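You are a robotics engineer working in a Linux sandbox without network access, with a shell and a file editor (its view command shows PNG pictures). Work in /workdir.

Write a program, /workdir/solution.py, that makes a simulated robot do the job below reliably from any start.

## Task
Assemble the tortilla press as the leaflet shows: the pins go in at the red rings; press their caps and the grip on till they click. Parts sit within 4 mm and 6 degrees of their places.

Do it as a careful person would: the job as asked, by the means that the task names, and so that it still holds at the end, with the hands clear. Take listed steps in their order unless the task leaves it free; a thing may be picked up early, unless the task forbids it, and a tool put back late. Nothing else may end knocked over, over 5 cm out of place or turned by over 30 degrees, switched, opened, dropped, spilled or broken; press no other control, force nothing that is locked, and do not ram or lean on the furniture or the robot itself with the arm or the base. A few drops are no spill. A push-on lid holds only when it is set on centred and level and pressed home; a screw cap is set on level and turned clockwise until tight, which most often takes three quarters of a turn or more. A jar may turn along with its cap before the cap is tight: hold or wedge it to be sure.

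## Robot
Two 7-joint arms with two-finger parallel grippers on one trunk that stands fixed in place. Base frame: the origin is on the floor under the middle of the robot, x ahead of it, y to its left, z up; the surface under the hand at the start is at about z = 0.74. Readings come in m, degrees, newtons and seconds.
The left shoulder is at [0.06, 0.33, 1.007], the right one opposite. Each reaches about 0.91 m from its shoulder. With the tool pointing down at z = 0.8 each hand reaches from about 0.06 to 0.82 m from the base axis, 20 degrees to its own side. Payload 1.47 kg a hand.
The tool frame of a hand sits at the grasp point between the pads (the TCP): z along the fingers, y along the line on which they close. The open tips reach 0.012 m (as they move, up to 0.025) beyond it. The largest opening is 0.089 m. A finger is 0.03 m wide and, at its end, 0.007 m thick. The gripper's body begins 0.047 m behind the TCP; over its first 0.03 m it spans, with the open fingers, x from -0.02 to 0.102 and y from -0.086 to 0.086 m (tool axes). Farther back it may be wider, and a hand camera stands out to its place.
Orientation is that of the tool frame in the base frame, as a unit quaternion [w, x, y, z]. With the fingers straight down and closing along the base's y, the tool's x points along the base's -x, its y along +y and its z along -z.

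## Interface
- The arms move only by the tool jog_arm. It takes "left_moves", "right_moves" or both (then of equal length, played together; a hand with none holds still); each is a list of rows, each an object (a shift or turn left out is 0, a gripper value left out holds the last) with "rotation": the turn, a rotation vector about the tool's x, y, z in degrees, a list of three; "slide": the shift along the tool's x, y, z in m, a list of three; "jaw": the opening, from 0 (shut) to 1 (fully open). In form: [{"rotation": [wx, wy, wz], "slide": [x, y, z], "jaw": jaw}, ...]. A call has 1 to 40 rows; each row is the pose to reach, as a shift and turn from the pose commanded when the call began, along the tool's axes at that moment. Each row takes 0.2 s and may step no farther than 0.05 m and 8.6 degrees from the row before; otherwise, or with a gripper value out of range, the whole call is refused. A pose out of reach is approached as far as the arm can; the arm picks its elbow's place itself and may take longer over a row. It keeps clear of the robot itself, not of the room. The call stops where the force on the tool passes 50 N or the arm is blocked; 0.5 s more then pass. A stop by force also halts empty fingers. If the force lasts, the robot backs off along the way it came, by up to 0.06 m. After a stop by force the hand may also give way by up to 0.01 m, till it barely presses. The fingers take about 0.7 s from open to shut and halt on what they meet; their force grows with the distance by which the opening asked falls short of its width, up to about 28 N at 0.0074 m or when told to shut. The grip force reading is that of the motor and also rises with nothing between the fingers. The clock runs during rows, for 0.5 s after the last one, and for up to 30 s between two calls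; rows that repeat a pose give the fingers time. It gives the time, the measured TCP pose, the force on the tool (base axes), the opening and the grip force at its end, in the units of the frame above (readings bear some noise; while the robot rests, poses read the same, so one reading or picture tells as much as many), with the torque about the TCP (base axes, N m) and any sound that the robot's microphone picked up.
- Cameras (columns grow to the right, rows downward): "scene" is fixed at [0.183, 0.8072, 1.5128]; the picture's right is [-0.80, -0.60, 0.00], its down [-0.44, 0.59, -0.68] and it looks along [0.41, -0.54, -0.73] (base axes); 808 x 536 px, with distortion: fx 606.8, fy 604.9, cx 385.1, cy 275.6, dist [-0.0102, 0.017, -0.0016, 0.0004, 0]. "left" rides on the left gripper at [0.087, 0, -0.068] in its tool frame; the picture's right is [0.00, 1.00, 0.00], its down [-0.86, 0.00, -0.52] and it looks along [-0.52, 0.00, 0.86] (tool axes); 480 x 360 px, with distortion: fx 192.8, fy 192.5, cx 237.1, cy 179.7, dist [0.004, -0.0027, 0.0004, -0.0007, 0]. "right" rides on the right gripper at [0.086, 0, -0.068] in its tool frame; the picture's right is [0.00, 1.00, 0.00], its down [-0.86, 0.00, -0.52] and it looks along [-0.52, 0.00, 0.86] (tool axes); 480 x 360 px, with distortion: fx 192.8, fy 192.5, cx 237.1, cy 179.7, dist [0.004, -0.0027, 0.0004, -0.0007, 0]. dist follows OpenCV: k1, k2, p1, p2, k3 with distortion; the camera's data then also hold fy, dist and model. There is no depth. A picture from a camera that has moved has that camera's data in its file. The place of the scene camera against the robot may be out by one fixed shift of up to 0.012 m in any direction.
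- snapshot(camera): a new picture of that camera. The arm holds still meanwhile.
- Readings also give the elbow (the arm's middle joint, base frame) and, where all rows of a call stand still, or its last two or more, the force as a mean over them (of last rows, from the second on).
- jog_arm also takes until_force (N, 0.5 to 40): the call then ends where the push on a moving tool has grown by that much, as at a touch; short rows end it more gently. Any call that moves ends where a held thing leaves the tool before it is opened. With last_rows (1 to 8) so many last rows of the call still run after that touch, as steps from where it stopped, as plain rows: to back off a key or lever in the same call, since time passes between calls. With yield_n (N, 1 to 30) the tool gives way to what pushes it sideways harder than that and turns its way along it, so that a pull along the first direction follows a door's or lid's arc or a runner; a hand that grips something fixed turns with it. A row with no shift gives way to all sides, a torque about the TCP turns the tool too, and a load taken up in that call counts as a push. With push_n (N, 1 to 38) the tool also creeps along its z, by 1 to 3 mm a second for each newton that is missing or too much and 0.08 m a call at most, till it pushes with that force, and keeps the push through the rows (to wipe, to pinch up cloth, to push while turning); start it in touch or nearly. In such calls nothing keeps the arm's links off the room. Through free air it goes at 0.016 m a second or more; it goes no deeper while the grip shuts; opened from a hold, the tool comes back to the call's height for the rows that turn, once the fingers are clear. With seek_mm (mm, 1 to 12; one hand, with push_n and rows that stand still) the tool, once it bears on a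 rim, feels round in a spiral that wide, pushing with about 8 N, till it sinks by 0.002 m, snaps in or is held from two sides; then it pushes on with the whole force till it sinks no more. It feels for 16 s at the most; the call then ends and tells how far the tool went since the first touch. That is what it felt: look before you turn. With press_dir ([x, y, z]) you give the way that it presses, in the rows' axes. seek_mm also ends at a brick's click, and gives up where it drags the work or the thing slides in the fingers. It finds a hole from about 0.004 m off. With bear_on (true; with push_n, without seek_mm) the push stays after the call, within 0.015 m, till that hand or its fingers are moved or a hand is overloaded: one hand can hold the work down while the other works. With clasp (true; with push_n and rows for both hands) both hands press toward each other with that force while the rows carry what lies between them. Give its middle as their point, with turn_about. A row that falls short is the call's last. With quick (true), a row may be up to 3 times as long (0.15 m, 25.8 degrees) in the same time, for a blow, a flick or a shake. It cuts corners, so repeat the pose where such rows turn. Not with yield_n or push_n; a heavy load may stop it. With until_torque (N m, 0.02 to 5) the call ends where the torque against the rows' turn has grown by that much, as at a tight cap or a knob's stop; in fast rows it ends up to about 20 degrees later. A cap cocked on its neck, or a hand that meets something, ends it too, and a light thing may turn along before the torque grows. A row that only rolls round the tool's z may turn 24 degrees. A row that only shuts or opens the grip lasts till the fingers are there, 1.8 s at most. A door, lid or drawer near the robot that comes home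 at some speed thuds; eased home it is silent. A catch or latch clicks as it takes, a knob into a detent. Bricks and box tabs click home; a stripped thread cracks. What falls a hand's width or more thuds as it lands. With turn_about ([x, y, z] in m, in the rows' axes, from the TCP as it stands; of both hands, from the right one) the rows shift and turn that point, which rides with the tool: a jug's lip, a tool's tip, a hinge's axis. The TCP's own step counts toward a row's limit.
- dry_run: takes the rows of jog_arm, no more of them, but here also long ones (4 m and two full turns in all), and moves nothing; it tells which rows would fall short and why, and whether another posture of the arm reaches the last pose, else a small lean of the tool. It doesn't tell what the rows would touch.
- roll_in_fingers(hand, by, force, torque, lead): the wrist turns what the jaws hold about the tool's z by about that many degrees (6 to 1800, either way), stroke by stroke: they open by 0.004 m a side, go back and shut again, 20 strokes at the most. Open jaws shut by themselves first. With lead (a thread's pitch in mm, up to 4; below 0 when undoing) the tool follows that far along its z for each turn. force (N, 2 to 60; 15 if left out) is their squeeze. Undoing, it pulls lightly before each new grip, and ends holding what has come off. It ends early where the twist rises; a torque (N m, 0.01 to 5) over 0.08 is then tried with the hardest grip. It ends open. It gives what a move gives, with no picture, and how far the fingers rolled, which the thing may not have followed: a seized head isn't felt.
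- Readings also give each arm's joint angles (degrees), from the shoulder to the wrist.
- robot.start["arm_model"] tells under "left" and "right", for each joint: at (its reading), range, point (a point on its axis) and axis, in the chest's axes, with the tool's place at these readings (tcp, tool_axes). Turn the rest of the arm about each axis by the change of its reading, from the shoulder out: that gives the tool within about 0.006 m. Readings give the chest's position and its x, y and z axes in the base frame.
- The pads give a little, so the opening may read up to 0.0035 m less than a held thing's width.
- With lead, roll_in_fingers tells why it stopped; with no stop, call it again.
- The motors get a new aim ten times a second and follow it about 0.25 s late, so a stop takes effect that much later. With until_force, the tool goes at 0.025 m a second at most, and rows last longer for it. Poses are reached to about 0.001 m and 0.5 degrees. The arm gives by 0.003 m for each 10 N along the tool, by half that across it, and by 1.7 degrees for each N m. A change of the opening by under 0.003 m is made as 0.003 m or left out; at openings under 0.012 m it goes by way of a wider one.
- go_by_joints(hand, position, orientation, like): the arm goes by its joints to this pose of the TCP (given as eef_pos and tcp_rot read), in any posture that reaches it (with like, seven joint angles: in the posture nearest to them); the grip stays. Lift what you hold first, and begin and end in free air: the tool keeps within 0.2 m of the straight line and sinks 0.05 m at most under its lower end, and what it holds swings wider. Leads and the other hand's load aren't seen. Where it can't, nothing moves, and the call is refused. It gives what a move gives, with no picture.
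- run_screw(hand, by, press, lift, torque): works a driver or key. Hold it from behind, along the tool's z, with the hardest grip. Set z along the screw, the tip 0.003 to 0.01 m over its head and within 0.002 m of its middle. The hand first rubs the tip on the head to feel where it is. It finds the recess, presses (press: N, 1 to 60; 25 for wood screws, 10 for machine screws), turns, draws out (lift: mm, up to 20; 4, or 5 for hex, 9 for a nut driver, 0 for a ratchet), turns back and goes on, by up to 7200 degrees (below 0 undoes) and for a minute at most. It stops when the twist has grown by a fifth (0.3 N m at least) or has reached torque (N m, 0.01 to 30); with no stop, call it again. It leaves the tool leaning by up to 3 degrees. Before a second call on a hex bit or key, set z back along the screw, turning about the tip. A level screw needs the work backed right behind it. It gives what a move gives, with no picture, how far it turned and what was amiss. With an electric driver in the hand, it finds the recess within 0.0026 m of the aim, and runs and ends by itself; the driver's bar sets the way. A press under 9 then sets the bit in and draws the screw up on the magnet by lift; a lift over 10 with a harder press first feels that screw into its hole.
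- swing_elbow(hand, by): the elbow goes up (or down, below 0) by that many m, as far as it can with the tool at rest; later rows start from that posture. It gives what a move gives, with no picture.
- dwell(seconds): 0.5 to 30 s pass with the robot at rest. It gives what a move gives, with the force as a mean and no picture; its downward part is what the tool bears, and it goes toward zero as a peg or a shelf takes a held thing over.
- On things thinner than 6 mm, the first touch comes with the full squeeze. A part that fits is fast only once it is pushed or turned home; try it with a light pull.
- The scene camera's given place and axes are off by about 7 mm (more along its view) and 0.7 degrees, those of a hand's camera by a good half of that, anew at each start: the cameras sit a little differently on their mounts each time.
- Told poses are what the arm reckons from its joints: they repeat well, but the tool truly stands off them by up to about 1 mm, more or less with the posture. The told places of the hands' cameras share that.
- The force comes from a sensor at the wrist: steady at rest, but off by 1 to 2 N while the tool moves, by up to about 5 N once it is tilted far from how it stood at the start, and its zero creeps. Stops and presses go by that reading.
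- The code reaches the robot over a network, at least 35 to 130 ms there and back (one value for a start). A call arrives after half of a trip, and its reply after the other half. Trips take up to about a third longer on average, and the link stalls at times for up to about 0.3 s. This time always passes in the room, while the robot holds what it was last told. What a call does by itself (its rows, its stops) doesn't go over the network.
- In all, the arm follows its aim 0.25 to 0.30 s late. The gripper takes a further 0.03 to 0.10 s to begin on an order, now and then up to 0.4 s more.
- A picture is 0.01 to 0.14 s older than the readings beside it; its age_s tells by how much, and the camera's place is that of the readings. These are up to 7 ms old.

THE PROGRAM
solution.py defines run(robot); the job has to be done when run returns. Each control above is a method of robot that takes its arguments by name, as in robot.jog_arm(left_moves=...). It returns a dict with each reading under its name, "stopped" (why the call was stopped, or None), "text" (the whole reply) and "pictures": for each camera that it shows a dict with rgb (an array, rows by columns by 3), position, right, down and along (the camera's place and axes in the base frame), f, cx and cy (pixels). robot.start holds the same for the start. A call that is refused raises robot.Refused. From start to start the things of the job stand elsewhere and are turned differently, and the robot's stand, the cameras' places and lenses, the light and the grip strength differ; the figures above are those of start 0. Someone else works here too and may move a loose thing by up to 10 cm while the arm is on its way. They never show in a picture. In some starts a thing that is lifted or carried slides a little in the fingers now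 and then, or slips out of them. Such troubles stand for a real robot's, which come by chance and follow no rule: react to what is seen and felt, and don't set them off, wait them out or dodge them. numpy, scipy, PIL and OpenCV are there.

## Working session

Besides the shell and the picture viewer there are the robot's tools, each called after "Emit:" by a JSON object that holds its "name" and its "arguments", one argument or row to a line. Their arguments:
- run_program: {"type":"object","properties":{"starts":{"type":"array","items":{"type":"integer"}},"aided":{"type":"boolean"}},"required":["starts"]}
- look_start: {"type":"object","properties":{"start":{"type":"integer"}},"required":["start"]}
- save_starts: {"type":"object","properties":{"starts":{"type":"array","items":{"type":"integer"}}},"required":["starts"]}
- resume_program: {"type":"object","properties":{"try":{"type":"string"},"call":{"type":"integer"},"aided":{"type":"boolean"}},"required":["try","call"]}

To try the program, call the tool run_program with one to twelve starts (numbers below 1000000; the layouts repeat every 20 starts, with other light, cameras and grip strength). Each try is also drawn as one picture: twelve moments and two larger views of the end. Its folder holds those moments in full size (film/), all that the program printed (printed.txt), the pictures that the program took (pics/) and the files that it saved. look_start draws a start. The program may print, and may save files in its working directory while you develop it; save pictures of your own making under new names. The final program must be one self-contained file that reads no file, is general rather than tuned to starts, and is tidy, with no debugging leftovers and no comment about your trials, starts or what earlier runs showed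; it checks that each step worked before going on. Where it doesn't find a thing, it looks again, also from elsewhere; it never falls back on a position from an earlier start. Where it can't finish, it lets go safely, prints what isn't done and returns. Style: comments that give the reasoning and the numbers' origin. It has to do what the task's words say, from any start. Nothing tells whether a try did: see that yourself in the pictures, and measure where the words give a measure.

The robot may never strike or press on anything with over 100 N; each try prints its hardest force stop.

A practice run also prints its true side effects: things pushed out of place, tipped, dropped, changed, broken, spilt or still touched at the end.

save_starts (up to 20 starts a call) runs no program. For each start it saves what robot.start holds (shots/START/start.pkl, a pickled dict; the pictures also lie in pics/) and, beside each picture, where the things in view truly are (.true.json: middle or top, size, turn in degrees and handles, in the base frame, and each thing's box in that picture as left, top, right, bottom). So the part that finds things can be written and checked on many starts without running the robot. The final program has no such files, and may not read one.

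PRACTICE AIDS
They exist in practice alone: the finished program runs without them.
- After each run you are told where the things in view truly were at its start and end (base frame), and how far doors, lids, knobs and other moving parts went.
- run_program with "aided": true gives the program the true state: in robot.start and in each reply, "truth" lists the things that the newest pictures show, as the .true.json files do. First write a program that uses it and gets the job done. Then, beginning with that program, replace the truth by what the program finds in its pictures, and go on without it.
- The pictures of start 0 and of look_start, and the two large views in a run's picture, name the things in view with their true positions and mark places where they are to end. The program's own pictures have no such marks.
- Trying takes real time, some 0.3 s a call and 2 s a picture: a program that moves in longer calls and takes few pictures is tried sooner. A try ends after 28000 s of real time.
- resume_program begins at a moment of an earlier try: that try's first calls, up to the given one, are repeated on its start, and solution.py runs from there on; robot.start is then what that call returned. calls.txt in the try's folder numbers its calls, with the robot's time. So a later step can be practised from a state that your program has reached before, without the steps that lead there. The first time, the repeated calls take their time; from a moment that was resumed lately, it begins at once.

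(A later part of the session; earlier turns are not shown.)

```bash
cd /workdir; ls; ls src dev runs tmp | head -120; cat src/a_geometry.py
```

```text
__pycache__
dev
exp
pics
runs
shots
solution.py
src
start0
tmp
dev:
build.sh
lib.py
rec.py
t1.py
t2.py
t3.py
t4.py
t5.py
x_survey.py

runs:
002_start0
003_start0
004_start6
005_start20
005_start21
005_start22
005_start23
005_start25
005_start26
005_start28
005_start30
005_start32
005_start35
005_start37
005_start39

src:
a_geometry.py
b_parts.py
c_vision.py
d_world.py
e_arms.py

tmp:
_sol.py
a.png
b.png
d3
d4
dims.pkl
dimsd3.pkl
dimsd4.pkl
layouts.txt
m0.png
m1.png
m2.png
m3.png
mont.py
o6.txt
s0.png
s1.png
s10.png
s11.png
s12.png
s13.png
s14.png
s15.png
s16.png
s17.png
s18.png
s19.png
s2.png
s20.png
s21.png
s22.png
s23.png
s25.png
s26.png
s28.png
s3.png
s30.png
s32.png
s35.png
s37.png
s39.png
s4.png
s5.png
s6.png
s7.png
s8.png
s9.png
w20.pkl
w21.pkl
w22.pkl
w23.pkl
w25.pkl
w26.pkl
w28.pkl
w30.pkl
w32.pkl
w35.pkl
w37.pkl
w39.pkl
"""Assemble a tortilla press with two arms.

The leaflet's order is: lid on the base, pin through the short posts, its cap, lever between the
tall posts, pin through them, its cap, grip on the lever's peg. Pins enter at the red rings.

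Every part has a model made of convex solids. It is found by its colour and outline, then measured
by fitting the model's edges to the pictures of the hand cameras. Grasps are not fixed: they are
chosen from many, by reach and clearance, both where the part lies and where it is to go. Each step
ends with a look at its result, and is repeated from the state that this look shows if it failed.

Poses are 4 x 4 matrices in metres, angles are degrees, and model dimensions are millimetres.
"""
import itertools
from functools import cached_property, lru_cache

import cv2
import numpy as np
from numpy.linalg import inv, norm
from scipy.spatial import ConvexHull
from scipy.spatial.transform import Rotation

MM = 1e-3
BENCH = 0.74  # height of the work surface, from the task
UP = np.array([0.0, 0.0, 1.0])
SIDE = {"left": 1, "right": -1}
OTHER = {"left": "right", "right": "left"}


class Setback(Exception):
    """An action did not go as planned; the step can be tried again after a new look."""


# ---------------------------------------------------------------------------------------- geometry

def unit(v):
    return v / np.maximum(norm(v, axis=-1, keepdims=True), 1e-12)


def ramp(value, zero, one):
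    """0 at `zero`, 1 at `one`, linear between them and constant outside."""
    return np.clip((value - zero) / (one - zero), 0, 1)


def wrap(angle):
    return (angle + 180) % 360 - 180


def pose_of(place, rotation):
    pose = np.eye(4)
    pose[:3, :3], pose[:3, 3] = rotation.as_matrix(), place
    return pose


def frame(x=0.0, y=0.0, z=0.0, yaw=0.0, pitch=0.0, roll=0.0):
    return pose_of((x, y, z), Rotation.from_euler("ZYX", (yaw, pitch, roll), degrees=True))


def twist(step):
    """The pose for a shift and a rotation vector (in radians), as six numbers."""
    return pose_of(step[:3], Rotation.from_rotvec(step[3:]))


def untwist(pose):
    return np.r_[pose[:3, 3], Rotation.from_matrix(pose[:3, :3]).as_rotvec()]


def carry(pose, points):
    """Points as seen from outside one pose, or outside each of a stack of poses."""
    if pose.ndim == 2:
        return points @ pose[:3, :3].T + pose[:3, 3]
    return points @ np.swapaxes(pose[..., :3, :3], -1, -2) + pose[..., None, :3, 3]


def shifted(pose, by):
    moved = pose.copy()
    moved[..., :3, 3] += by
    return moved


def apart(a, b):
    """Distance and angle between two poses."""
    step = untwist(inv(a) @ b)
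    return norm(step[:3]), np.degrees(norm(step[3:]))


def between(a, b, share):
    return a @ twist(share * untwist(inv(a) @ b))


def heading(vector):
    return np.degrees(np.arctan2(vector[..., 1], vector[..., 0]))


def box(xs, ys, zs):
    return np.array(list(itertools.product(xs, ys, zs)), float) * MM


def rod(stations, sides, axis=0, at=(0, 0, 0)):
    """A prism or cone along one axis, from (place on the axis, width across flats) pairs."""
    angles = (np.arange(sides) + 0.5) * 2 * np.pi / sides
    ring = np.c_[np.cos(angles), np.sin(angles)] / 2 / np.cos(np.pi / sides)
    corners = np.vstack([np.c_[np.full(sides, place), ring * width] for place, width in stations])
    return (np.roll(corners, axis, axis=1) + at) * MM


class Shape:
    """A union of convex solids, with points along its edges for edge fitting and clearance tests.

    `circles` are holes and painted rings on upright faces: (centre, outward normal, diameter).
    """

    def __init__(self, solids, circles=(), spacing=4 * MM):
        self.solids = solids
        self.corners = np.vstack(solids)
        self.low, self.high = self.corners.min(0), self.corners.max(0)
        hulls = [ConvexHull(solid) for solid in solids]
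        planes = [np.unique(hull.equations.round(6), axis=0) for hull in hulls]
        self.planes = np.vstack(planes)
        self.first_plane = np.cumsum([0] + [len(p) for p in planes[:-1]])
        rows = [row for index, hull in enumerate(hulls) for row in self._edges(hull, index, spacing)]
        for centre, normal, diameter in circles:
            across = np.cross(normal, UP)
            for angle in np.arange(16) * np.pi / 8:
                out = UP * np.cos(angle) + across * np.sin(angle)
                rows.append(np.r_[(centre + out * diameter / 2) * MM, np.cross(normal, out),
                                  normal, normal, 1, diameter * MM * np.pi / 16, -1])
        rows = np.array(rows)
        self.points, self.tangents, self.normal_a, self.normal_b = np.split(rows[:, :12], 4, axis=1)
        self.sharp, self.lengths, self.solid_of = rows[:, 12] > 0, rows[:, 13], rows[:, 14].astype(int)
        # An evenly spread rank for each point, to thin them out in far views (golden ratio steps).
        self.rank = np.arange(len(rows)) * 0.618034 % 1

    @staticmethod
    def _edges(hull, index, spacing):
        for facet, corners in enumerate(hull.simplices):
            for opposite, neighbour in enumerate(hull.neighbors[facet]):
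                a, b = hull.equations[facet, :3], hull.equations[neighbour, :3]
                if neighbour < facet or a @ b > 0.9995:
                    continue
                start, end = hull.points[np.delete(corners, opposite)]
                length = norm(end - start)
                count = max(1, int(length / spacing))
                sharp = a @ b < 0.85  # facets of round parts show only on the outline
                for share in (np.arange(count) + 0.5) / count:
                    yield np.r_[start + share * (end - start), (end - start) / length, a, b, sharp,
                                length / count, index]

    def distance(self, points):
        """Distance of points from the shape, negative inside; beside a corner it errs low."""
        heights = points @ self.planes[:, :3].T + self.planes[:, 3]
        return np.maximum.reduceat(heights, self.first_plane, axis=-1).min(-1)

    def near(self, points, within):
        """Like distance, but only up to `within`, which spares the work for far points."""
        close = ((points > self.low - within) & (points < self.high + within)).all(-1)
        result = np.full(close.shape, within)
        if close.any():
            result[close] = np.minimum(self.distance(points[close]), within)
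        return result

    def hides(self, eye, points, grown=0.0):
        """Whether the line from each point to the eye passes through the shape."""
        height = points @ self.planes[:, :3].T + self.planes[:, 3] - grown
        rate = (eye - points) @ self.planes[:, :3].T
        crossing = -height / np.where(rate == 0, 1e-12, rate)
        enter = np.maximum.reduceat(np.where(rate < 0, crossing, 0), self.first_plane, axis=1)
        leave = np.minimum.reduceat(np.where(rate < 0, 1, crossing), self.first_plane, axis=1)
        return (np.maximum(enter, 0) < np.minimum(leave, 1)).any(1)


def gap(shape, pose, obstacles, within=0.03):
    """The least distance between a shape and (shape, pose) obstacles, counted up to `within`."""
    least = within
    for other, other_pose in obstacles:
        relative = inv(other_pose) @ pose
        corners = carry(relative, shape.corners)
        if (corners.min(0) > other.high + within).any() or (corners.max(0) < other.low - within).any():
            continue
        least = min(least, other.near(np.vstack([corners, carry(relative, shape.points)]), within).min(),
                    shape.near(carry(inv(relative), other.points), within).min())
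    return least


def corner_gaps(shape, poses, obstacles, within=0.01):
    """A quick, hopeful version of gap for many poses at once, from the shape's corners alone."""
    least = np.full(poses.shape[:-2], within)
    for other, other_pose in obstacles:
        least = np.minimum(least, other.near(carry(inv(other_pose) @ poses, shape.corners), within).min(-1))
    return least


def cheapest(costs, extra, limit=np.inf):
    """The least sum of a table of costs and a slow `extra(*index) -> (cost, result)`, and its result."""
    best = limit, None
    for flat in np.argsort(costs, axis=None):
        index = np.unravel_index(flat, costs.shape)
        if costs[index] >= best[0]:
            break
        cost, result = extra(*index)
        if costs[index] + cost < best[0]:
            best = costs[index] + cost, result
    return best
```

```bash
cd /workdir; cat src/b_parts.py
```

```text
# ------------------------------------------------------------------------------------------ models
# All dimensions were measured on pictures of the parts and of the gripper, taken from many sides.

OPEN = 0.089  # largest opening
PAD_HALF_WIDTH, PAD_LENGTH, PAD_THICKNESS = 14.8, 38, 7.4
# The told place of either hand camera in its tool frame (picture right, down, along).
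TOLD_MOUNT = twist(np.array([0.0866, 0, -0.0679, -0.4259, -0.4262, 1.5286]))


def tip_reach(opening):
    """How far the fingertips stand beyond the TCP: they swing on 55 mm links, 12 mm when open."""
    return (12 + np.sqrt(55 ** 2 - (opening / MM / 2 - 9) ** 2) - 42.04) * MM


@lru_cache(maxsize=None)
def _hand_shape(millimetres, with_camera):
    tip, y, x = tip_reach(millimetres * MM) / MM, millimetres / 2, PAD_HALF_WIDTH
    root = tip - PAD_LENGTH
    solids = [box((-20, 20), (-50, 50), (-47, -80))]
    for k in (1, -1):
        solids += [box((-x, x), (k * y, k * (y + PAD_THICKNESS)), (tip, root)),
                   box((-10, 10), (k * y, k * (y + 11.5)), (tip - 12, root)),
                   np.vstack([box((-17, 17), (k * y, k * (y + 17)), (root, -60)),
                              box((-17, 17), (k * (y + 42),), (root - 18, -60))])]
    if with_camera:
        solids += [np.vstack([box((-20, 20), (-50, 50), (-80,)), box((-42, 42), (-52, 52), (-110, -170))]),
                   rod([(-300, 104), (-170, 104)], 8, axis=2),
                   np.vstack([box((65, 115), (-25, 25), (-52, -105)), box((30,), (-12, 12), (-130, -150))])]
    return Shape(solids, spacing=6 * MM)


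def hand_shape(opening, with_camera=True):
    """Fingers, links and body in the tool frame; with the camera also the wrist."""
    return _hand_shape(int(round(np.clip(opening, 0, OPEN) / MM)), with_camera)


class Pinch:
    """Two opposite faces that the pads can take: the frame's y is the line of closing."""

    def __init__(self, pose, width, half_x, half_z, slides):
        self.pose, self.width, self.slides = pose, width * MM, slides
        grid = np.linspace(-0.9, 0.9, 7)
        self.face = box(grid * half_x, (0,), grid * half_z)
        self.area = 4 * half_x * half_z


class Kind:
    """What is known about one sort of part.

    outlines: for the search, (poses in which it can lie on a level, height, rectangles of its top view)
    turns:    angles by which an outline is ambiguous
    bore:     where along x its mouth is, and how wide
    """

    def __init__(self, shape, colour, outlines, turns, pinches=(), bore=None):
        self.shape, self.colour, self.outlines = shape, colour, outlines
        self.turns, self.pinches, self.bore = turns, pinches, bore
        # Points well inside the solids: wherever they are seen, the part's colour must show.
        middles = np.array([solid.mean(0) for solid in shape.solids])
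        keep = (shape.solid_of >= 0) & (shape.rank < 150 / len(shape.rank))
        self.inside = 0.6 * shape.points[keep] + 0.4 * middles[shape.solid_of[keep]]


# The press frame has its origin on the bench under the middle of the plate, x toward the red
# rings and y toward the short posts. Both bores are given as (y, z).
LID_BORE, LEVER_BORE = (116.5, 54.3), (-117.2, 91.0)
POST_INNER, POST_OUTER, POST_NEAR, POST_FAR = 19.6, 41.4, 97, 137
PLATE_TOP, SHORT_TOP, TALL_TOP = 28.9, 74.3, 110.7
RIB_TOP, LID_HOLE = 46.0, (116.3, 24.3)  # in the lid's frame: origin under the middle of its plate
LEVER_HALF, LEVER_HIGH, LEVER_HOLE = 97, 27.5, (-79.4, 14.2)  # origin under the middle of the bar
PEG_END = 126
HEAD_HALF, PIN_END = 8.3, 107  # pins, caps and the grip point along x, the way that they go on
CAP_HALF, CAP_DEPTH = 9.3, 13
GRIP_HALF = 34.5


def base_kind():
    solids, circles = [box((-94.6, 94.6), (-94.6, 94.6), (4, PLATE_TOP))], []
    for end, top, (y, z) in ((1, SHORT_TOP, LID_BORE), (-1, TALL_TOP, LEVER_BORE)):
        span = (end * POST_NEAR, end * POST_FAR)
        solids.append(box((-POST_INNER, POST_INNER), span, (4, 27.2)))
        circles.append((np.array([POST_OUTER, y, z]), (1, 0, 0), 33))
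        for k in (1, -1):
            solids.append(box((k * POST_INNER, k * POST_OUTER), span, (4, top)))
            circles += [(np.array([k * POST_OUTER, y, z]), (k, 0, 0), 11),
                        (np.array([k * POST_INNER, y, z]), (-k, 0, 0), 11)]
    # To slide the base, the pads take the top 30 mm of a post across its 40 mm side.
    pinches = [Pinch(frame(k * 30.5 * MM, end * 117 * MM, (top - 15) * MM), 40, 11, 15, (0,))
               for k in (1, -1) for end, top in ((1, SHORT_TOP), (-1, TALL_TOP))]
    outline = ([np.eye(4)], PLATE_TOP, [(-95, 95, -95, 95), (-41, 41, -137, 137)])
    return Kind(Shape(solids, circles), "brown", [outline], (0, 90, 180, 270), pinches)


def lid_kind():
    half = 17.7
    shape = Shape([box((-94.5, 94.5), (-94.5, 94.5), (0, 16.6)),
                   box((-half, half), (-84.5, 95), (16.6, RIB_TOP)),
                   box((-half, half), (96, 135), (5, RIB_TOP))],
                  [(np.array([k * half, *LID_HOLE]), (k, 0, 0), 11) for k in (1, -1)])
    # The tongue puts the centre of mass 9 mm off the middle of the plate.
    pinch = Pinch(frame(0, 9 * MM, 32 * MM, yaw=90), 2 * half, 15, 14, (0,))
    outline = ([np.eye(4)], 17, [(-95, 95, -95, 95), (-18, 18, 95, 135)])
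    return Kind(shape, "tan", [outline], (0, 90, 180, 270), [pinch])


def lever_kind():
    half, middle = 17.8, LEVER_HOLE[1]
    shape = Shape([box((-half, half), (-LEVER_HALF, LEVER_HALF), (0, LEVER_HIGH)),
                   rod([(LEVER_HALF, 11.6), (PEG_END - 4, 11.6), (PEG_END, 8)], 16, 1, (0, 0, middle))],
                  [(np.array([k * half, *LEVER_HOLE]), (k, 0, 0), 11) for k in (1, -1)])
    pinches = [Pinch(frame(0, 3 * MM, 14 * MM, yaw=90), 2 * half, 15, 13, (0,))]
    outline = ([np.eye(4)], 20, [(-18, 18, -97, 97), (-6, 6, 97, 126)])
    return Kind(shape, "tan", [outline], (0, 180), pinches)


def flats(width, half_length, slides, rolls=(0,)):
    """Pinches on opposite flats of an octagon that lies along x; a flat is 0.414 widths wide."""
    return [Pinch(frame(roll=roll), width, half_length, 0.207 * width, slides) for roll in rolls]


def pin_kind():
    shape = Shape([rod([(-HEAD_HALF, 21), (HEAD_HALF, 21)], 8),
                   rod([(HEAD_HALF, 9.9), (PIN_END - 5, 9.9), (PIN_END, 5.6)], 16)], spacing=3 * MM)
    # It lies level in its rest; on the bench it dips by (21 - 9.9) / 2 over its shaft's length.
    rectangles = [(-8, 8, -10, 10), (8, 106, -5, 5)]
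    outlines = [([frame(z=11 * MM, pitch=3.4)], 9, rectangles), ([frame(z=20.3 * MM)], 20, rectangles)]
    return Kind(shape, "grey", outlines, (0,), flats(21, HEAD_HALF, range(-15, 16, 3)))


def cap_kind():
    shape = Shape([rod([(-CAP_HALF - 1.5, 18), (-CAP_HALF, 21), (CAP_HALF, 21)], 8)], spacing=2.5 * MM)
    rests = [frame(z=10.5 * MM), frame(z=CAP_HALF * MM, pitch=90), frame(z=(CAP_HALF + 1.5) * MM, pitch=-90)]
    pinches = flats(21, CAP_HALF, range(-15, 16, 3), (0, 45, 90, 135))
    pinches.append(Pinch(frame(x=-0.7 * MM, yaw=90), 2 * CAP_HALF + 1.5, 8, 8, (-5, 0, 5)))
    outline = (rests[:1], 11, [(-11, 11, -11, 11)])
    return Kind(shape, "dark", [outline], range(0, 180, 30), pinches, (CAP_HALF, 10.3))


def grip_kind():
    shape = Shape([rod([(-GRIP_HALF, 24.9), (GRIP_HALF, 24.9)], 8)], spacing=3 * MM)
    outline = ([frame(z=12.5 * MM)], 13, [(-35, 35, -13, 13)])
    return Kind(shape, "red", [outline], (0,), flats(24.9, 20, (-5, 0, 5)), (GRIP_HALF, 14))


def rest_kind():
    shape = Shape([box((k * 22, k * 30), (-41.8, 41.8), (0, 20.8)) for k in (1, -1)])
    return Kind(shape, "tan", [], (0,))


class Part:
    """One thing on the bench. While it is held, `grasp` is the tool's pose in the part's frame."""

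    def __init__(self, name, kind):
        self.name, self.kind, self.shape = name, kind, kind.shape
        self.pose = self.hand = self.grasp = None
```

```bash
cd /workdir; cat src/c_vision.py
```

```text
# ------------------------------------------------------------------------------------------ vision

class Camera:
    """What has been learnt about one hand camera: its offset from the told place, and its colours."""

    def __init__(self):
        self.offset = np.eye(4)
        self.wood = np.zeros(3)


class View:
    """One picture, with the hands that were in the way when it was taken."""

    def __init__(self, picture, camera, opening, other_hand=None):
        self.camera = camera
        self.image = cv2.GaussianBlur(picture["rgb"].astype(np.float32), (0, 0), 0.6)
        axes = np.c_[picture["right"], picture["down"], picture["along"]]
        self.told = pose_of(picture["position"], Rotation.from_matrix(axes))
        self.tool = self.told @ inv(TOLD_MOUNT)
        self.focal = np.array([picture["f"], picture.get("fy", picture["f"])])
        self.centre = np.array([picture["cx"], picture["cy"]])
        self.distortion = picture.get("dist", (0,) * 5)
        self.hands = [(hand_shape(opening, False), self.tool)] + ([other_hand] if other_hand else [])
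        self.height, self.width = self.image.shape[:2]

    @property
    def pose(self):
        return self.told @ self.camera.offset

    @property
    def eye(self):
        return self.pose[:3, 3]

    def pixels(self, points):
        local = carry(inv(self.pose), points)
        x, y = (np.clip(local[..., i] / np.maximum(local[..., 2], 1e-3), -2, 2) for i in (0, 1))
        k1, k2, p1, p2, k3 = self.distortion
        r2 = x * x + y * y
        radial = 1 + r2 * (k1 + r2 * (k2 + r2 * k3))
        return np.stack([x * radial + 2 * p1 * x * y + p2 * (r2 + 2 * x * x),
                         y * radial + p1 * (r2 + 2 * y * y) + 2 * p2 * x * y], -1) * self.focal + self.centre

    def shows(self, points, obstacles):
        """Which points are in the picture and not hidden; the gripper's body fills the last rows."""
        pixels = self.pixels(points)
        seen = ((pixels > 4) & (pixels < (self.width - 5, 0.89 * self.height))).all(-1)
        for (shape, pose), grown in [(h, 1.2 * MM) for h in self.hands] + [(o, 0) for o in obstacles]:
            if seen.any():
                back = inv(pose)
                seen[seen] = ~shape.hides(carry(back, self.eye), carry(back, points[seen]), grown)
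        return seen

    @cached_property
    def tints(self):
        """Log red/green, log green/blue and log green: a colour cast only adds a constant to them."""
        logs = np.log(self.image + 8)
        return np.dstack([logs[..., 0] - logs[..., 1], logs[..., 1] - logs[..., 2], logs[..., 1]])

    def likeness(self, colour, pixels):
        """How much the picture has the named colour at these pixels (0 to 1), against the bench's wood.

        The limits lie halfway between the values that the materials show under different lights.
        """
        red, yellow, bright = np.moveaxis(sample(self.tints, pixels) - self.camera.wood, -1, 0)
        grey = ramp(red + yellow, -0.1, -0.25)
        if colour == "wood":
            return ramp(np.abs(red), 0.12, 0.07) * ramp(np.abs(yellow), 0.14, 0.08) * ramp(bright, -0.9, -0.6)
        if colour == "tan":
            return ramp(yellow + 0.2 * np.maximum(bright, 0), 0.04, 0.1) * ramp(red - yellow, 0.1, 0.03)
        if colour == "brown":
            return ramp(red - yellow / 2, 0.08, 0.17) * ramp(red - 2 * yellow, 0.8, 0.6)
        if colour == "red":
            return ramp(red - 2 * yellow, 0.5, 0.8)
        if colour == "dark":
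            return np.maximum(grey * ramp(bright, 0.2, -0.05), ramp(bright, -0.7, -1) * ramp(red, 0.1, 0))
        if colour == "white":
            return grey * ramp(bright, 0.0, 0.15)
        return grey


def sample(image, pixels, interpolation=cv2.INTER_LINEAR):
    pixels = pixels.astype(np.float32)
    return cv2.remap(image, pixels[..., 0], pixels[..., 1], interpolation, borderMode=cv2.BORDER_REPLICATE)


def edge_profiles(view, points, tangents, reach, by_hue=None):
    """Scan across each model edge, `reach` pixels each way, in half pixels.

    Returns how far each edge moves in the picture per metre of its point, and along each scan the
    contrast (0 where there is no edge) and the exact offset of the edges in the picture.
    Edges marked `by_hue` ignore brightness: the highlight on a steel shaft outshines its outline.
    """
    pixels = view.pixels(points)
    along = unit(view.pixels(points + tangents * 1e-4) - pixels)
    across = np.c_[-along[:, 1], along[:, 0]]
    rates = ((view.pixels(points + 1e-5 * np.eye(3)[:, None]) - pixels) * across).sum(2).T / 1e-5
    steps = np.arange(-reach - 1, reach + 1.01, 0.5)
    line = pixels[:, None] + steps[:, None] * across[:, None]
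    profile = sum(sample(view.image, line + k * along[:, None], cv2.INTER_CUBIC) for k in (-1.3, 0, 1.3)) / 3
    if by_hue is not None:
        hue = 700 * profile[by_hue] / (profile[by_hue].sum(2, keepdims=True) + 30)
        profile[by_hue] = hue - hue.mean(2, keepdims=True)
    slope = norm(profile[:, 2:] - profile[:, :-2], axis=2)
    before, middle, after = slope[:, :-2], slope[:, 1:-1], slope[:, 2:]
    peak = (middle >= before) & (middle > after)
    exact = steps[2:-2] + peak * 0.25 * (before - after) / np.minimum(before - 2 * middle + after, -1e-6)
    return rates, peak * middle, exact


def nearest_edges(contrast, exact, reach):
    """Pick one edge from each scan: any clear one will do, so contrast counts little above 25."""
    merit = np.minimum(contrast, 25 + 0.1 * contrast) * np.exp(-(exact / reach) ** 2)
    best = np.arange(len(merit)), merit.argmax(1)
    return exact[best], contrast[best]


def visible_edges(view, shape, pose, obstacles):
    """Indices of the outline and crease points that the view shows, about 3 pixels apart or more."""
    eye = carry(inv(pose), view.eye)
    rays = eye - shape.points
    toward = unit(rays)
    a, b = (toward * shape.normal_a).sum(1), (toward * shape.normal_b).sum(1)
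    edge = ((a > 0) != (b > 0)) | (shape.sharp & (np.minimum(a, b) > 0.15))
    length = shape.lengths * norm(np.cross(toward, shape.tangents), axis=1) * view.focal[0] / norm(rays, axis=1)
    index = np.flatnonzero(edge & (shape.rank < length / 3))
    lifted = shape.points[index] + 1.5 * MM * toward[index]  # so that an edge does not hide itself
    return index[view.shows(carry(pose, lifted), [(shape, pose)] + obstacles)]


def scan_part(view, part, pose, index, reach):
    """The scans across a part's edges, with their rates by the part's pose and the camera's offset."""
    local = part.shape.points[index]
    points = carry(pose, local)
    steel = (part.shape.solid_of[index] == 1) & (part.kind.colour == "grey")
    rates, *scans = edge_profiles(view, points, part.shape.tangents[index] @ pose[:3, :3].T, reach, steel)
    in_part, in_camera = rates @ pose[:3, :3], rates @ view.pose[:3, :3]
    by_pose = np.c_[in_part, np.cross(local, in_part)]
    by_camera = -np.c_[in_camera, np.cross(carry(inv(view.pose), points), in_camera)]
    return scans, by_pose, by_camera


def in_place(offsets, contrast, reach):
    """1 for a clear edge just where the model has it, less for faint ones and for outliers."""
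    return ramp(contrast, 3, 13) / (1 + (offsets / (0.3 * reach)) ** 2) ** 2


def edge_equations(view, part, pose, index, reach):
    """Residuals, weights and rates for a least-squares step."""
    scans, by_pose, by_camera = scan_part(view, part, pose, index, reach)
    offsets, contrast = nearest_edges(*scans, reach)
    # Edges are good to 0.4 pixel, but the errors along one part are worth only some 60 independent ones.
    weights = in_place(offsets, contrast, reach) / 0.4 ** 2 * min(1, 60 / len(index))
    return offsets, weights, by_pose, by_camera


def spread(pose, about, millimetres, degrees):
    """A pose's likely errors along and round the axes of `about`, as six columns in its own axes."""
    relative = inv(pose) @ about
    turn, place = relative[:3, :3], relative[:3, 3]
    adjoint = np.block([[turn, np.cross(place, turn.T).T], [np.zeros((3, 3)), turn]])
    return adjoint * np.r_[np.multiply(millimetres, MM), np.radians(degrees)]


def on_level(pose):
    """The spread for a part that lies on something level: free to slide and turn, not to tip."""
    return spread(pose, frame(*pose[:3, 3]), (9, 9, 0.3), (0.1, 0.1, 7))


def vote_pose(part, pose, errors, view, obstacles):
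    """Try a grid over the three largest of the `errors`, and take the pose with most edges in place."""
    for scale in (1, 0.25):
        index = visible_edges(view, part.shape, pose, obstacles)
        if len(index) < 8:
            break
        index = index[::len(index) // 150 + 1]
        effect = scan_part(view, part, pose, index, 1)[1] @ errors * scale
        loosest = np.argsort(np.abs(effect).mean(0))[3:]
        grid = box(*[np.linspace(-1000, 1000, 13)] * 3)
        moves = grid @ effect[:, loosest].T
        reach = int(min(np.abs(moves).max(), 50)) + 2
        contrast = scan_part(view, part, pose, index, reach)[0][0]
        width = max(1.5, np.abs(effect[:, loosest]).mean() / 4)  # in half pixels; bridges the grid's steps
        votes = cv2.GaussianBlur(ramp(contrast, 5, 20).astype(np.float32), (0, 1), width) * 2.5 * width
        votes = np.minimum(votes, 1) ** 2
        slots = np.clip((2 * (moves + reach)).round().astype(int), 0, votes.shape[1] - 1)
        score = votes[np.arange(len(index)), slots].mean(1) - 0.01 * (grid ** 2).sum(1)
        pose = pose @ twist(errors[:, loosest] @ grid[score.argmax()] * scale)
    return pose


def fit_pose(part, start, errors, views, obstacles):
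    """Move the model from `start` until its edges lie on those in the views: vote, then Gauss-Newton."""
    prior = inv(errors @ errors.T)
    pose = vote_pose(part, start, errors, views[0], obstacles)
    for round_, reach in enumerate((3, 3, 2, 1.5, 1.5)):
        if round_ % 3 == 0:
            shown = [visible_edges(view, part.shape, pose, obstacles) for view in views]
        matrix, vector = prior.copy(), -prior @ untwist(inv(start) @ pose)
        for view, index in zip(views, shown):
            if len(index):
                offsets, weights, rates, _ = edge_equations(view, part, pose, index, reach)
                matrix += rates.T @ (rates * weights[:, None])
                vector += rates.T @ (weights * offsets)
        pose = pose @ twist(np.linalg.solve(matrix, vector))
    return pose


def agreement(part, pose, views, obstacles):
    """How well the views bear out a pose (0 to 1): edges in place, times colour in place."""
    hits, colours = [], []
    for view in views:
        index = visible_edges(view, part.shape, pose, obstacles)
        if len(index):
            hits.append(in_place(*nearest_edges(*scan_part(view, part, pose, index, 3)[0], 3), 3))
        inside = carry(pose, part.kind.inside)
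        inside = inside[view.shows(inside, obstacles)]
        if len(inside):
            colours.append(view.likeness(part.kind.colour, view.pixels(inside)[None])[0])
    if not colours or sum(map(len, hits)) < 8:
        return 0.0
    return float(np.concatenate(hits).mean() * ramp(np.concatenate(colours).mean(), 0.15, 0.6))


def bore_shade(part, pose, view, obstacles):
    """How much darker than its rim the middle of the end face is that the view shows (log ratio).

    Returns that and the sign of the end, +1 for the one that the pose takes for the mouth; or None.
    """
    half, diameter = part.kind.bore
    ray = unit(carry(inv(pose), view.eye))
    end = np.sign(ray[0])
    circle = rod([(0, 1)], 12)
    face = np.array([end * half * MM, 0, 0])
    middle, rim = (carry(pose, face + circle * size) for size in (0.45 * diameter, diameter + 5))
    if abs(ray[0]) < 0.4 or view.shows(np.vstack([middle, rim]), obstacles).mean() < 0.8:
        return None
    grey = view.image.mean(2)
    inner, outer = (np.median(sample(grey, view.pixels(points)[None])) for points in (middle, rim))
    return float(np.log((outer + 4) / (inner + 4))), end


def calibrate_on_fingers(views):
    """Shift a camera until the outline of its own open fingers is where the pictures have it.

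    The told place is several millimetres out. The fingers are black, so the brightest value of each
    pixel over all views gives them the best contrast.
    """
    view, camera = views[0], views[0].camera
    image, view.image = view.image, np.max([v.image for v in views], axis=0)
    x, y, tip = PAD_HALF_WIDTH, OPEN / MM / 2 - 0.1, 10.7  # the rounded tip looks 1.3 mm short
    back = y + PAD_THICKNESS
    lines = (((-x, y, tip - 3), (-x, y, tip - 33), 14, (0, -1, 0)),
             ((3 - x, y, tip), (x - 5, y, tip), 8, (0, -1, 0)),
             ((x, y + 2.5, tip), (x, back - 1.5, tip), 4, (0, 0, 1)),
             ((x, back, tip - 2), (x, back, tip - 11), 6, (0, 1, 0)))
    rows = np.array([np.array([point * MM, unit(np.subtract(end, start)), outward]) * (1, k, 1)
                     for k in (1, -1) for start, end, count, outward in lines
                     for point in np.linspace(start, end, count)])
    points = carry(view.tool, rows[:, 0])
    tangents, outward = (rows[:, i] @ view.tool[:3, :3].T for i in (1, 2))
    pixels = view.pixels(points)
    across = unit(view.pixels(points + tangents * 1e-4) - pixels)[:, ::-1] * (-1, 1)
    across *= np.sign(((view.pixels(points + outward * 1e-4) - pixels) * across).sum(1))[:, None]
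    # First a plain search over 16 mm each way, for dark inside the outline and bright outside.
    shifts = box(*[np.linspace(-16, 16, 27)] * 3)
    moved = view.pixels(points - shifts[:, None] @ view.pose[:3, :3].T)
    shade = cv2.GaussianBlur(np.log(view.image.mean(2) + 20), (0, 0), 1.2)
    step = np.clip(sample(shade, moved + 1.5 * across) - sample(shade, moved - 1.5 * across), -0.5, 0.5)
    camera.offset = camera.offset @ frame(*shifts[step.mean(1).argmax()])
    for reach in (3, 2, 1.5, 1.5):
        rates, *scans = edge_profiles(view, points, tangents, reach)
        offsets, contrast = nearest_edges(*scans, reach)
        weights = (contrast > 12) / (1 + (offsets / (0.3 * reach)) ** 2)
        shift = np.linalg.lstsq(-rates @ view.pose[:3, :3] * weights[:, None], offsets * weights, rcond=None)
        camera.offset = camera.offset @ frame(*shift[0])
    view.image = image


def calibrate_on_parts(parts, views):
    """Fit the cameras' offsets and the parts' poses to all the views at once.

    The fingers have fixed where each camera sees its TCP, to under a millimetre; what is left is
    mainly a turn about that point, which the task puts at some tenths of a degree.
    """
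    cameras = list({id(view.camera): view.camera for view in views}.values())
    starts = [part.pose for part in parts] + [camera.offset for camera in cameras]
    spreads = [on_level(part.pose) for part in parts]
    spreads += [spread(TOLD_MOUNT, np.eye(4), (0.3,) * 3, (0.5,) * 3) for _ in cameras]
    priors = [inv(errors @ errors.T) for errors in spreads]
    poses = list(starts)
    for reach in (7, 6, 5, 4, 3, 3, 2, 2, 1.5):
        matrix, vector = np.zeros((6 * len(poses),) * 2), np.zeros(6 * len(poses))
        for k, (start, pose, prior) in enumerate(zip(starts, poses, priors)):
            matrix[6 * k:6 * k + 6, 6 * k:6 * k + 6] = prior
            vector[6 * k:6 * k + 6] = -prior @ untwist(inv(start) @ pose)
        for view, (k, part) in itertools.product(views, enumerate(parts)):
            index = visible_edges(view, part.shape, part.pose, [(p.shape, p.pose) for p in parts if p != part])
            if len(index):
                offsets, weights, *rates = edge_equations(view, part, part.pose, index, reach)
                c = len(parts) + cameras.index(view.camera)
                slots, rates = np.r_[6 * k:6 * k + 6, 6 * c:6 * c + 6], np.hstack(rates)
                matrix[np.ix_(slots, slots)] += rates.T @ (rates * weights[:, None])
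                vector[slots] += rates.T @ (weights * offsets)
        poses = [pose @ twist(step) for pose, step in zip(poses, np.linalg.solve(matrix, vector).reshape(-1, 6))]
        for part, pose in zip(parts, poses):
            part.pose = pose
        for camera, pose in zip(cameras, poses[len(parts):]):
            camera.offset = pose


# A plan of all that the arms can reach, for the search: rows run along x, columns along y.
CELL = 2.5 * MM
PLAN = np.dstack(np.meshgrid(np.arange(0.25, 1.05, CELL), np.arange(-0.55, 0.8, CELL), indexing="ij"))


def cell_of(points):
    return (points[..., :2] - PLAN[0, 0]) / CELL


def plan_view(views, colour, heights, covers=()):
    """The views' likeness to a colour (or with None their tints), laid on a surface of given heights.

    Hands and the (shape, pose) `covers` are left out. Near, steep views count most. Returns the
    mean and where there is one.
    """
    points = np.dstack([PLAN, np.broadcast_to(heights, PLAN.shape[:2])])
    total = weight = 0
    for view in views:
        valid = np.zeros((view.height, view.width), np.uint8)
        valid[2:int(0.89 * view.height), 2:-2] = 1
        for shape, pose in view.hands + list(covers):
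            for solid in shape.solids:
                corners = carry(pose, solid)
                if carry(inv(view.pose), corners)[:, 2].min() > 0.01:
                    cv2.fillConvexPoly(valid, cv2.convexHull(view.pixels(corners).astype(np.int32)), 0)
        valid = cv2.erode(valid, np.ones((5, 5), np.uint8))
        pixels = view.pixels(points)
        share = sample(valid, pixels, cv2.INTER_NEAREST) / norm(points - view.eye, axis=2) ** 3
        layer = view.likeness(colour, pixels) if colour else sample(view.tints, pixels)
        total = total + share[..., None] * np.atleast_3d(layer)
        weight = weight + share
    return np.squeeze(total / np.maximum(weight, 1e-9)[..., None]).astype(np.float32), weight > 0


def learn_wood(views):
    """Take the bench's colour in one camera: the median of the warm tints that cover most of it."""
    tints, seen = plan_view(views, None, BENCH)
    tints = tints[seen & (PLAN[..., 0] > 0.4) & (PLAN[..., 0] < 0.8)]
    warm = (tints[:, 0] > 0.08) & (tints[:, 0] < 0.35) & (tints[:, 1] > 0.15) & (tints[:, 1] < 0.5)
    views[0].camera.wood = np.median(tints[warm & (tints[:, 2] > 4)], axis=0).astype(np.float32)


def outline_matches(layer, rectangles, allowed, count):
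    """The best (score, cell, yaw) for an outline: the colour inside it, less that in a band round it."""
    corners = [box((x0, x1), (y0, y1), (0,)) for x0, x1, y0, y1 in rectangles]
    radius = norm(np.vstack(corners), axis=1).max()
    half = int(radius / CELL) + 6
    best, best_yaw = np.full(layer.shape, -1, np.float32), np.zeros(layer.shape)
    for yaw in np.arange(0, 360, 4 if radius > 0.05 else 10):
        inner = np.zeros((2 * half + 1,) * 2, np.uint8)
        for rectangle in corners:
            cells = carry(frame(yaw=yaw), rectangle)[:, 1::-1] / CELL + half
            cv2.fillConvexPoly(inner, cv2.convexHull((16 * cells).astype(np.int32)), 1, shift=4)
        band = cv2.dilate(inner, np.ones((9, 9), np.uint8)) - inner
        score = cv2.filter2D(layer, -1, (inner / inner.sum() - band / band.sum()).astype(np.float32))
        best_yaw[score > best] = yaw
        best = np.maximum(best, score)
    best[~allowed] = -1
    matches = []
    for _ in range(count):
        cell = np.unravel_index(best.argmax(), best.shape)
        if best[cell] > 0.15:
            matches.append((best[cell], cell, best_yaw[cell]))
        best[norm(PLAN - PLAN[cell], axis=2) < max(0.02, radius / 4)] = -1
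    return matches
```

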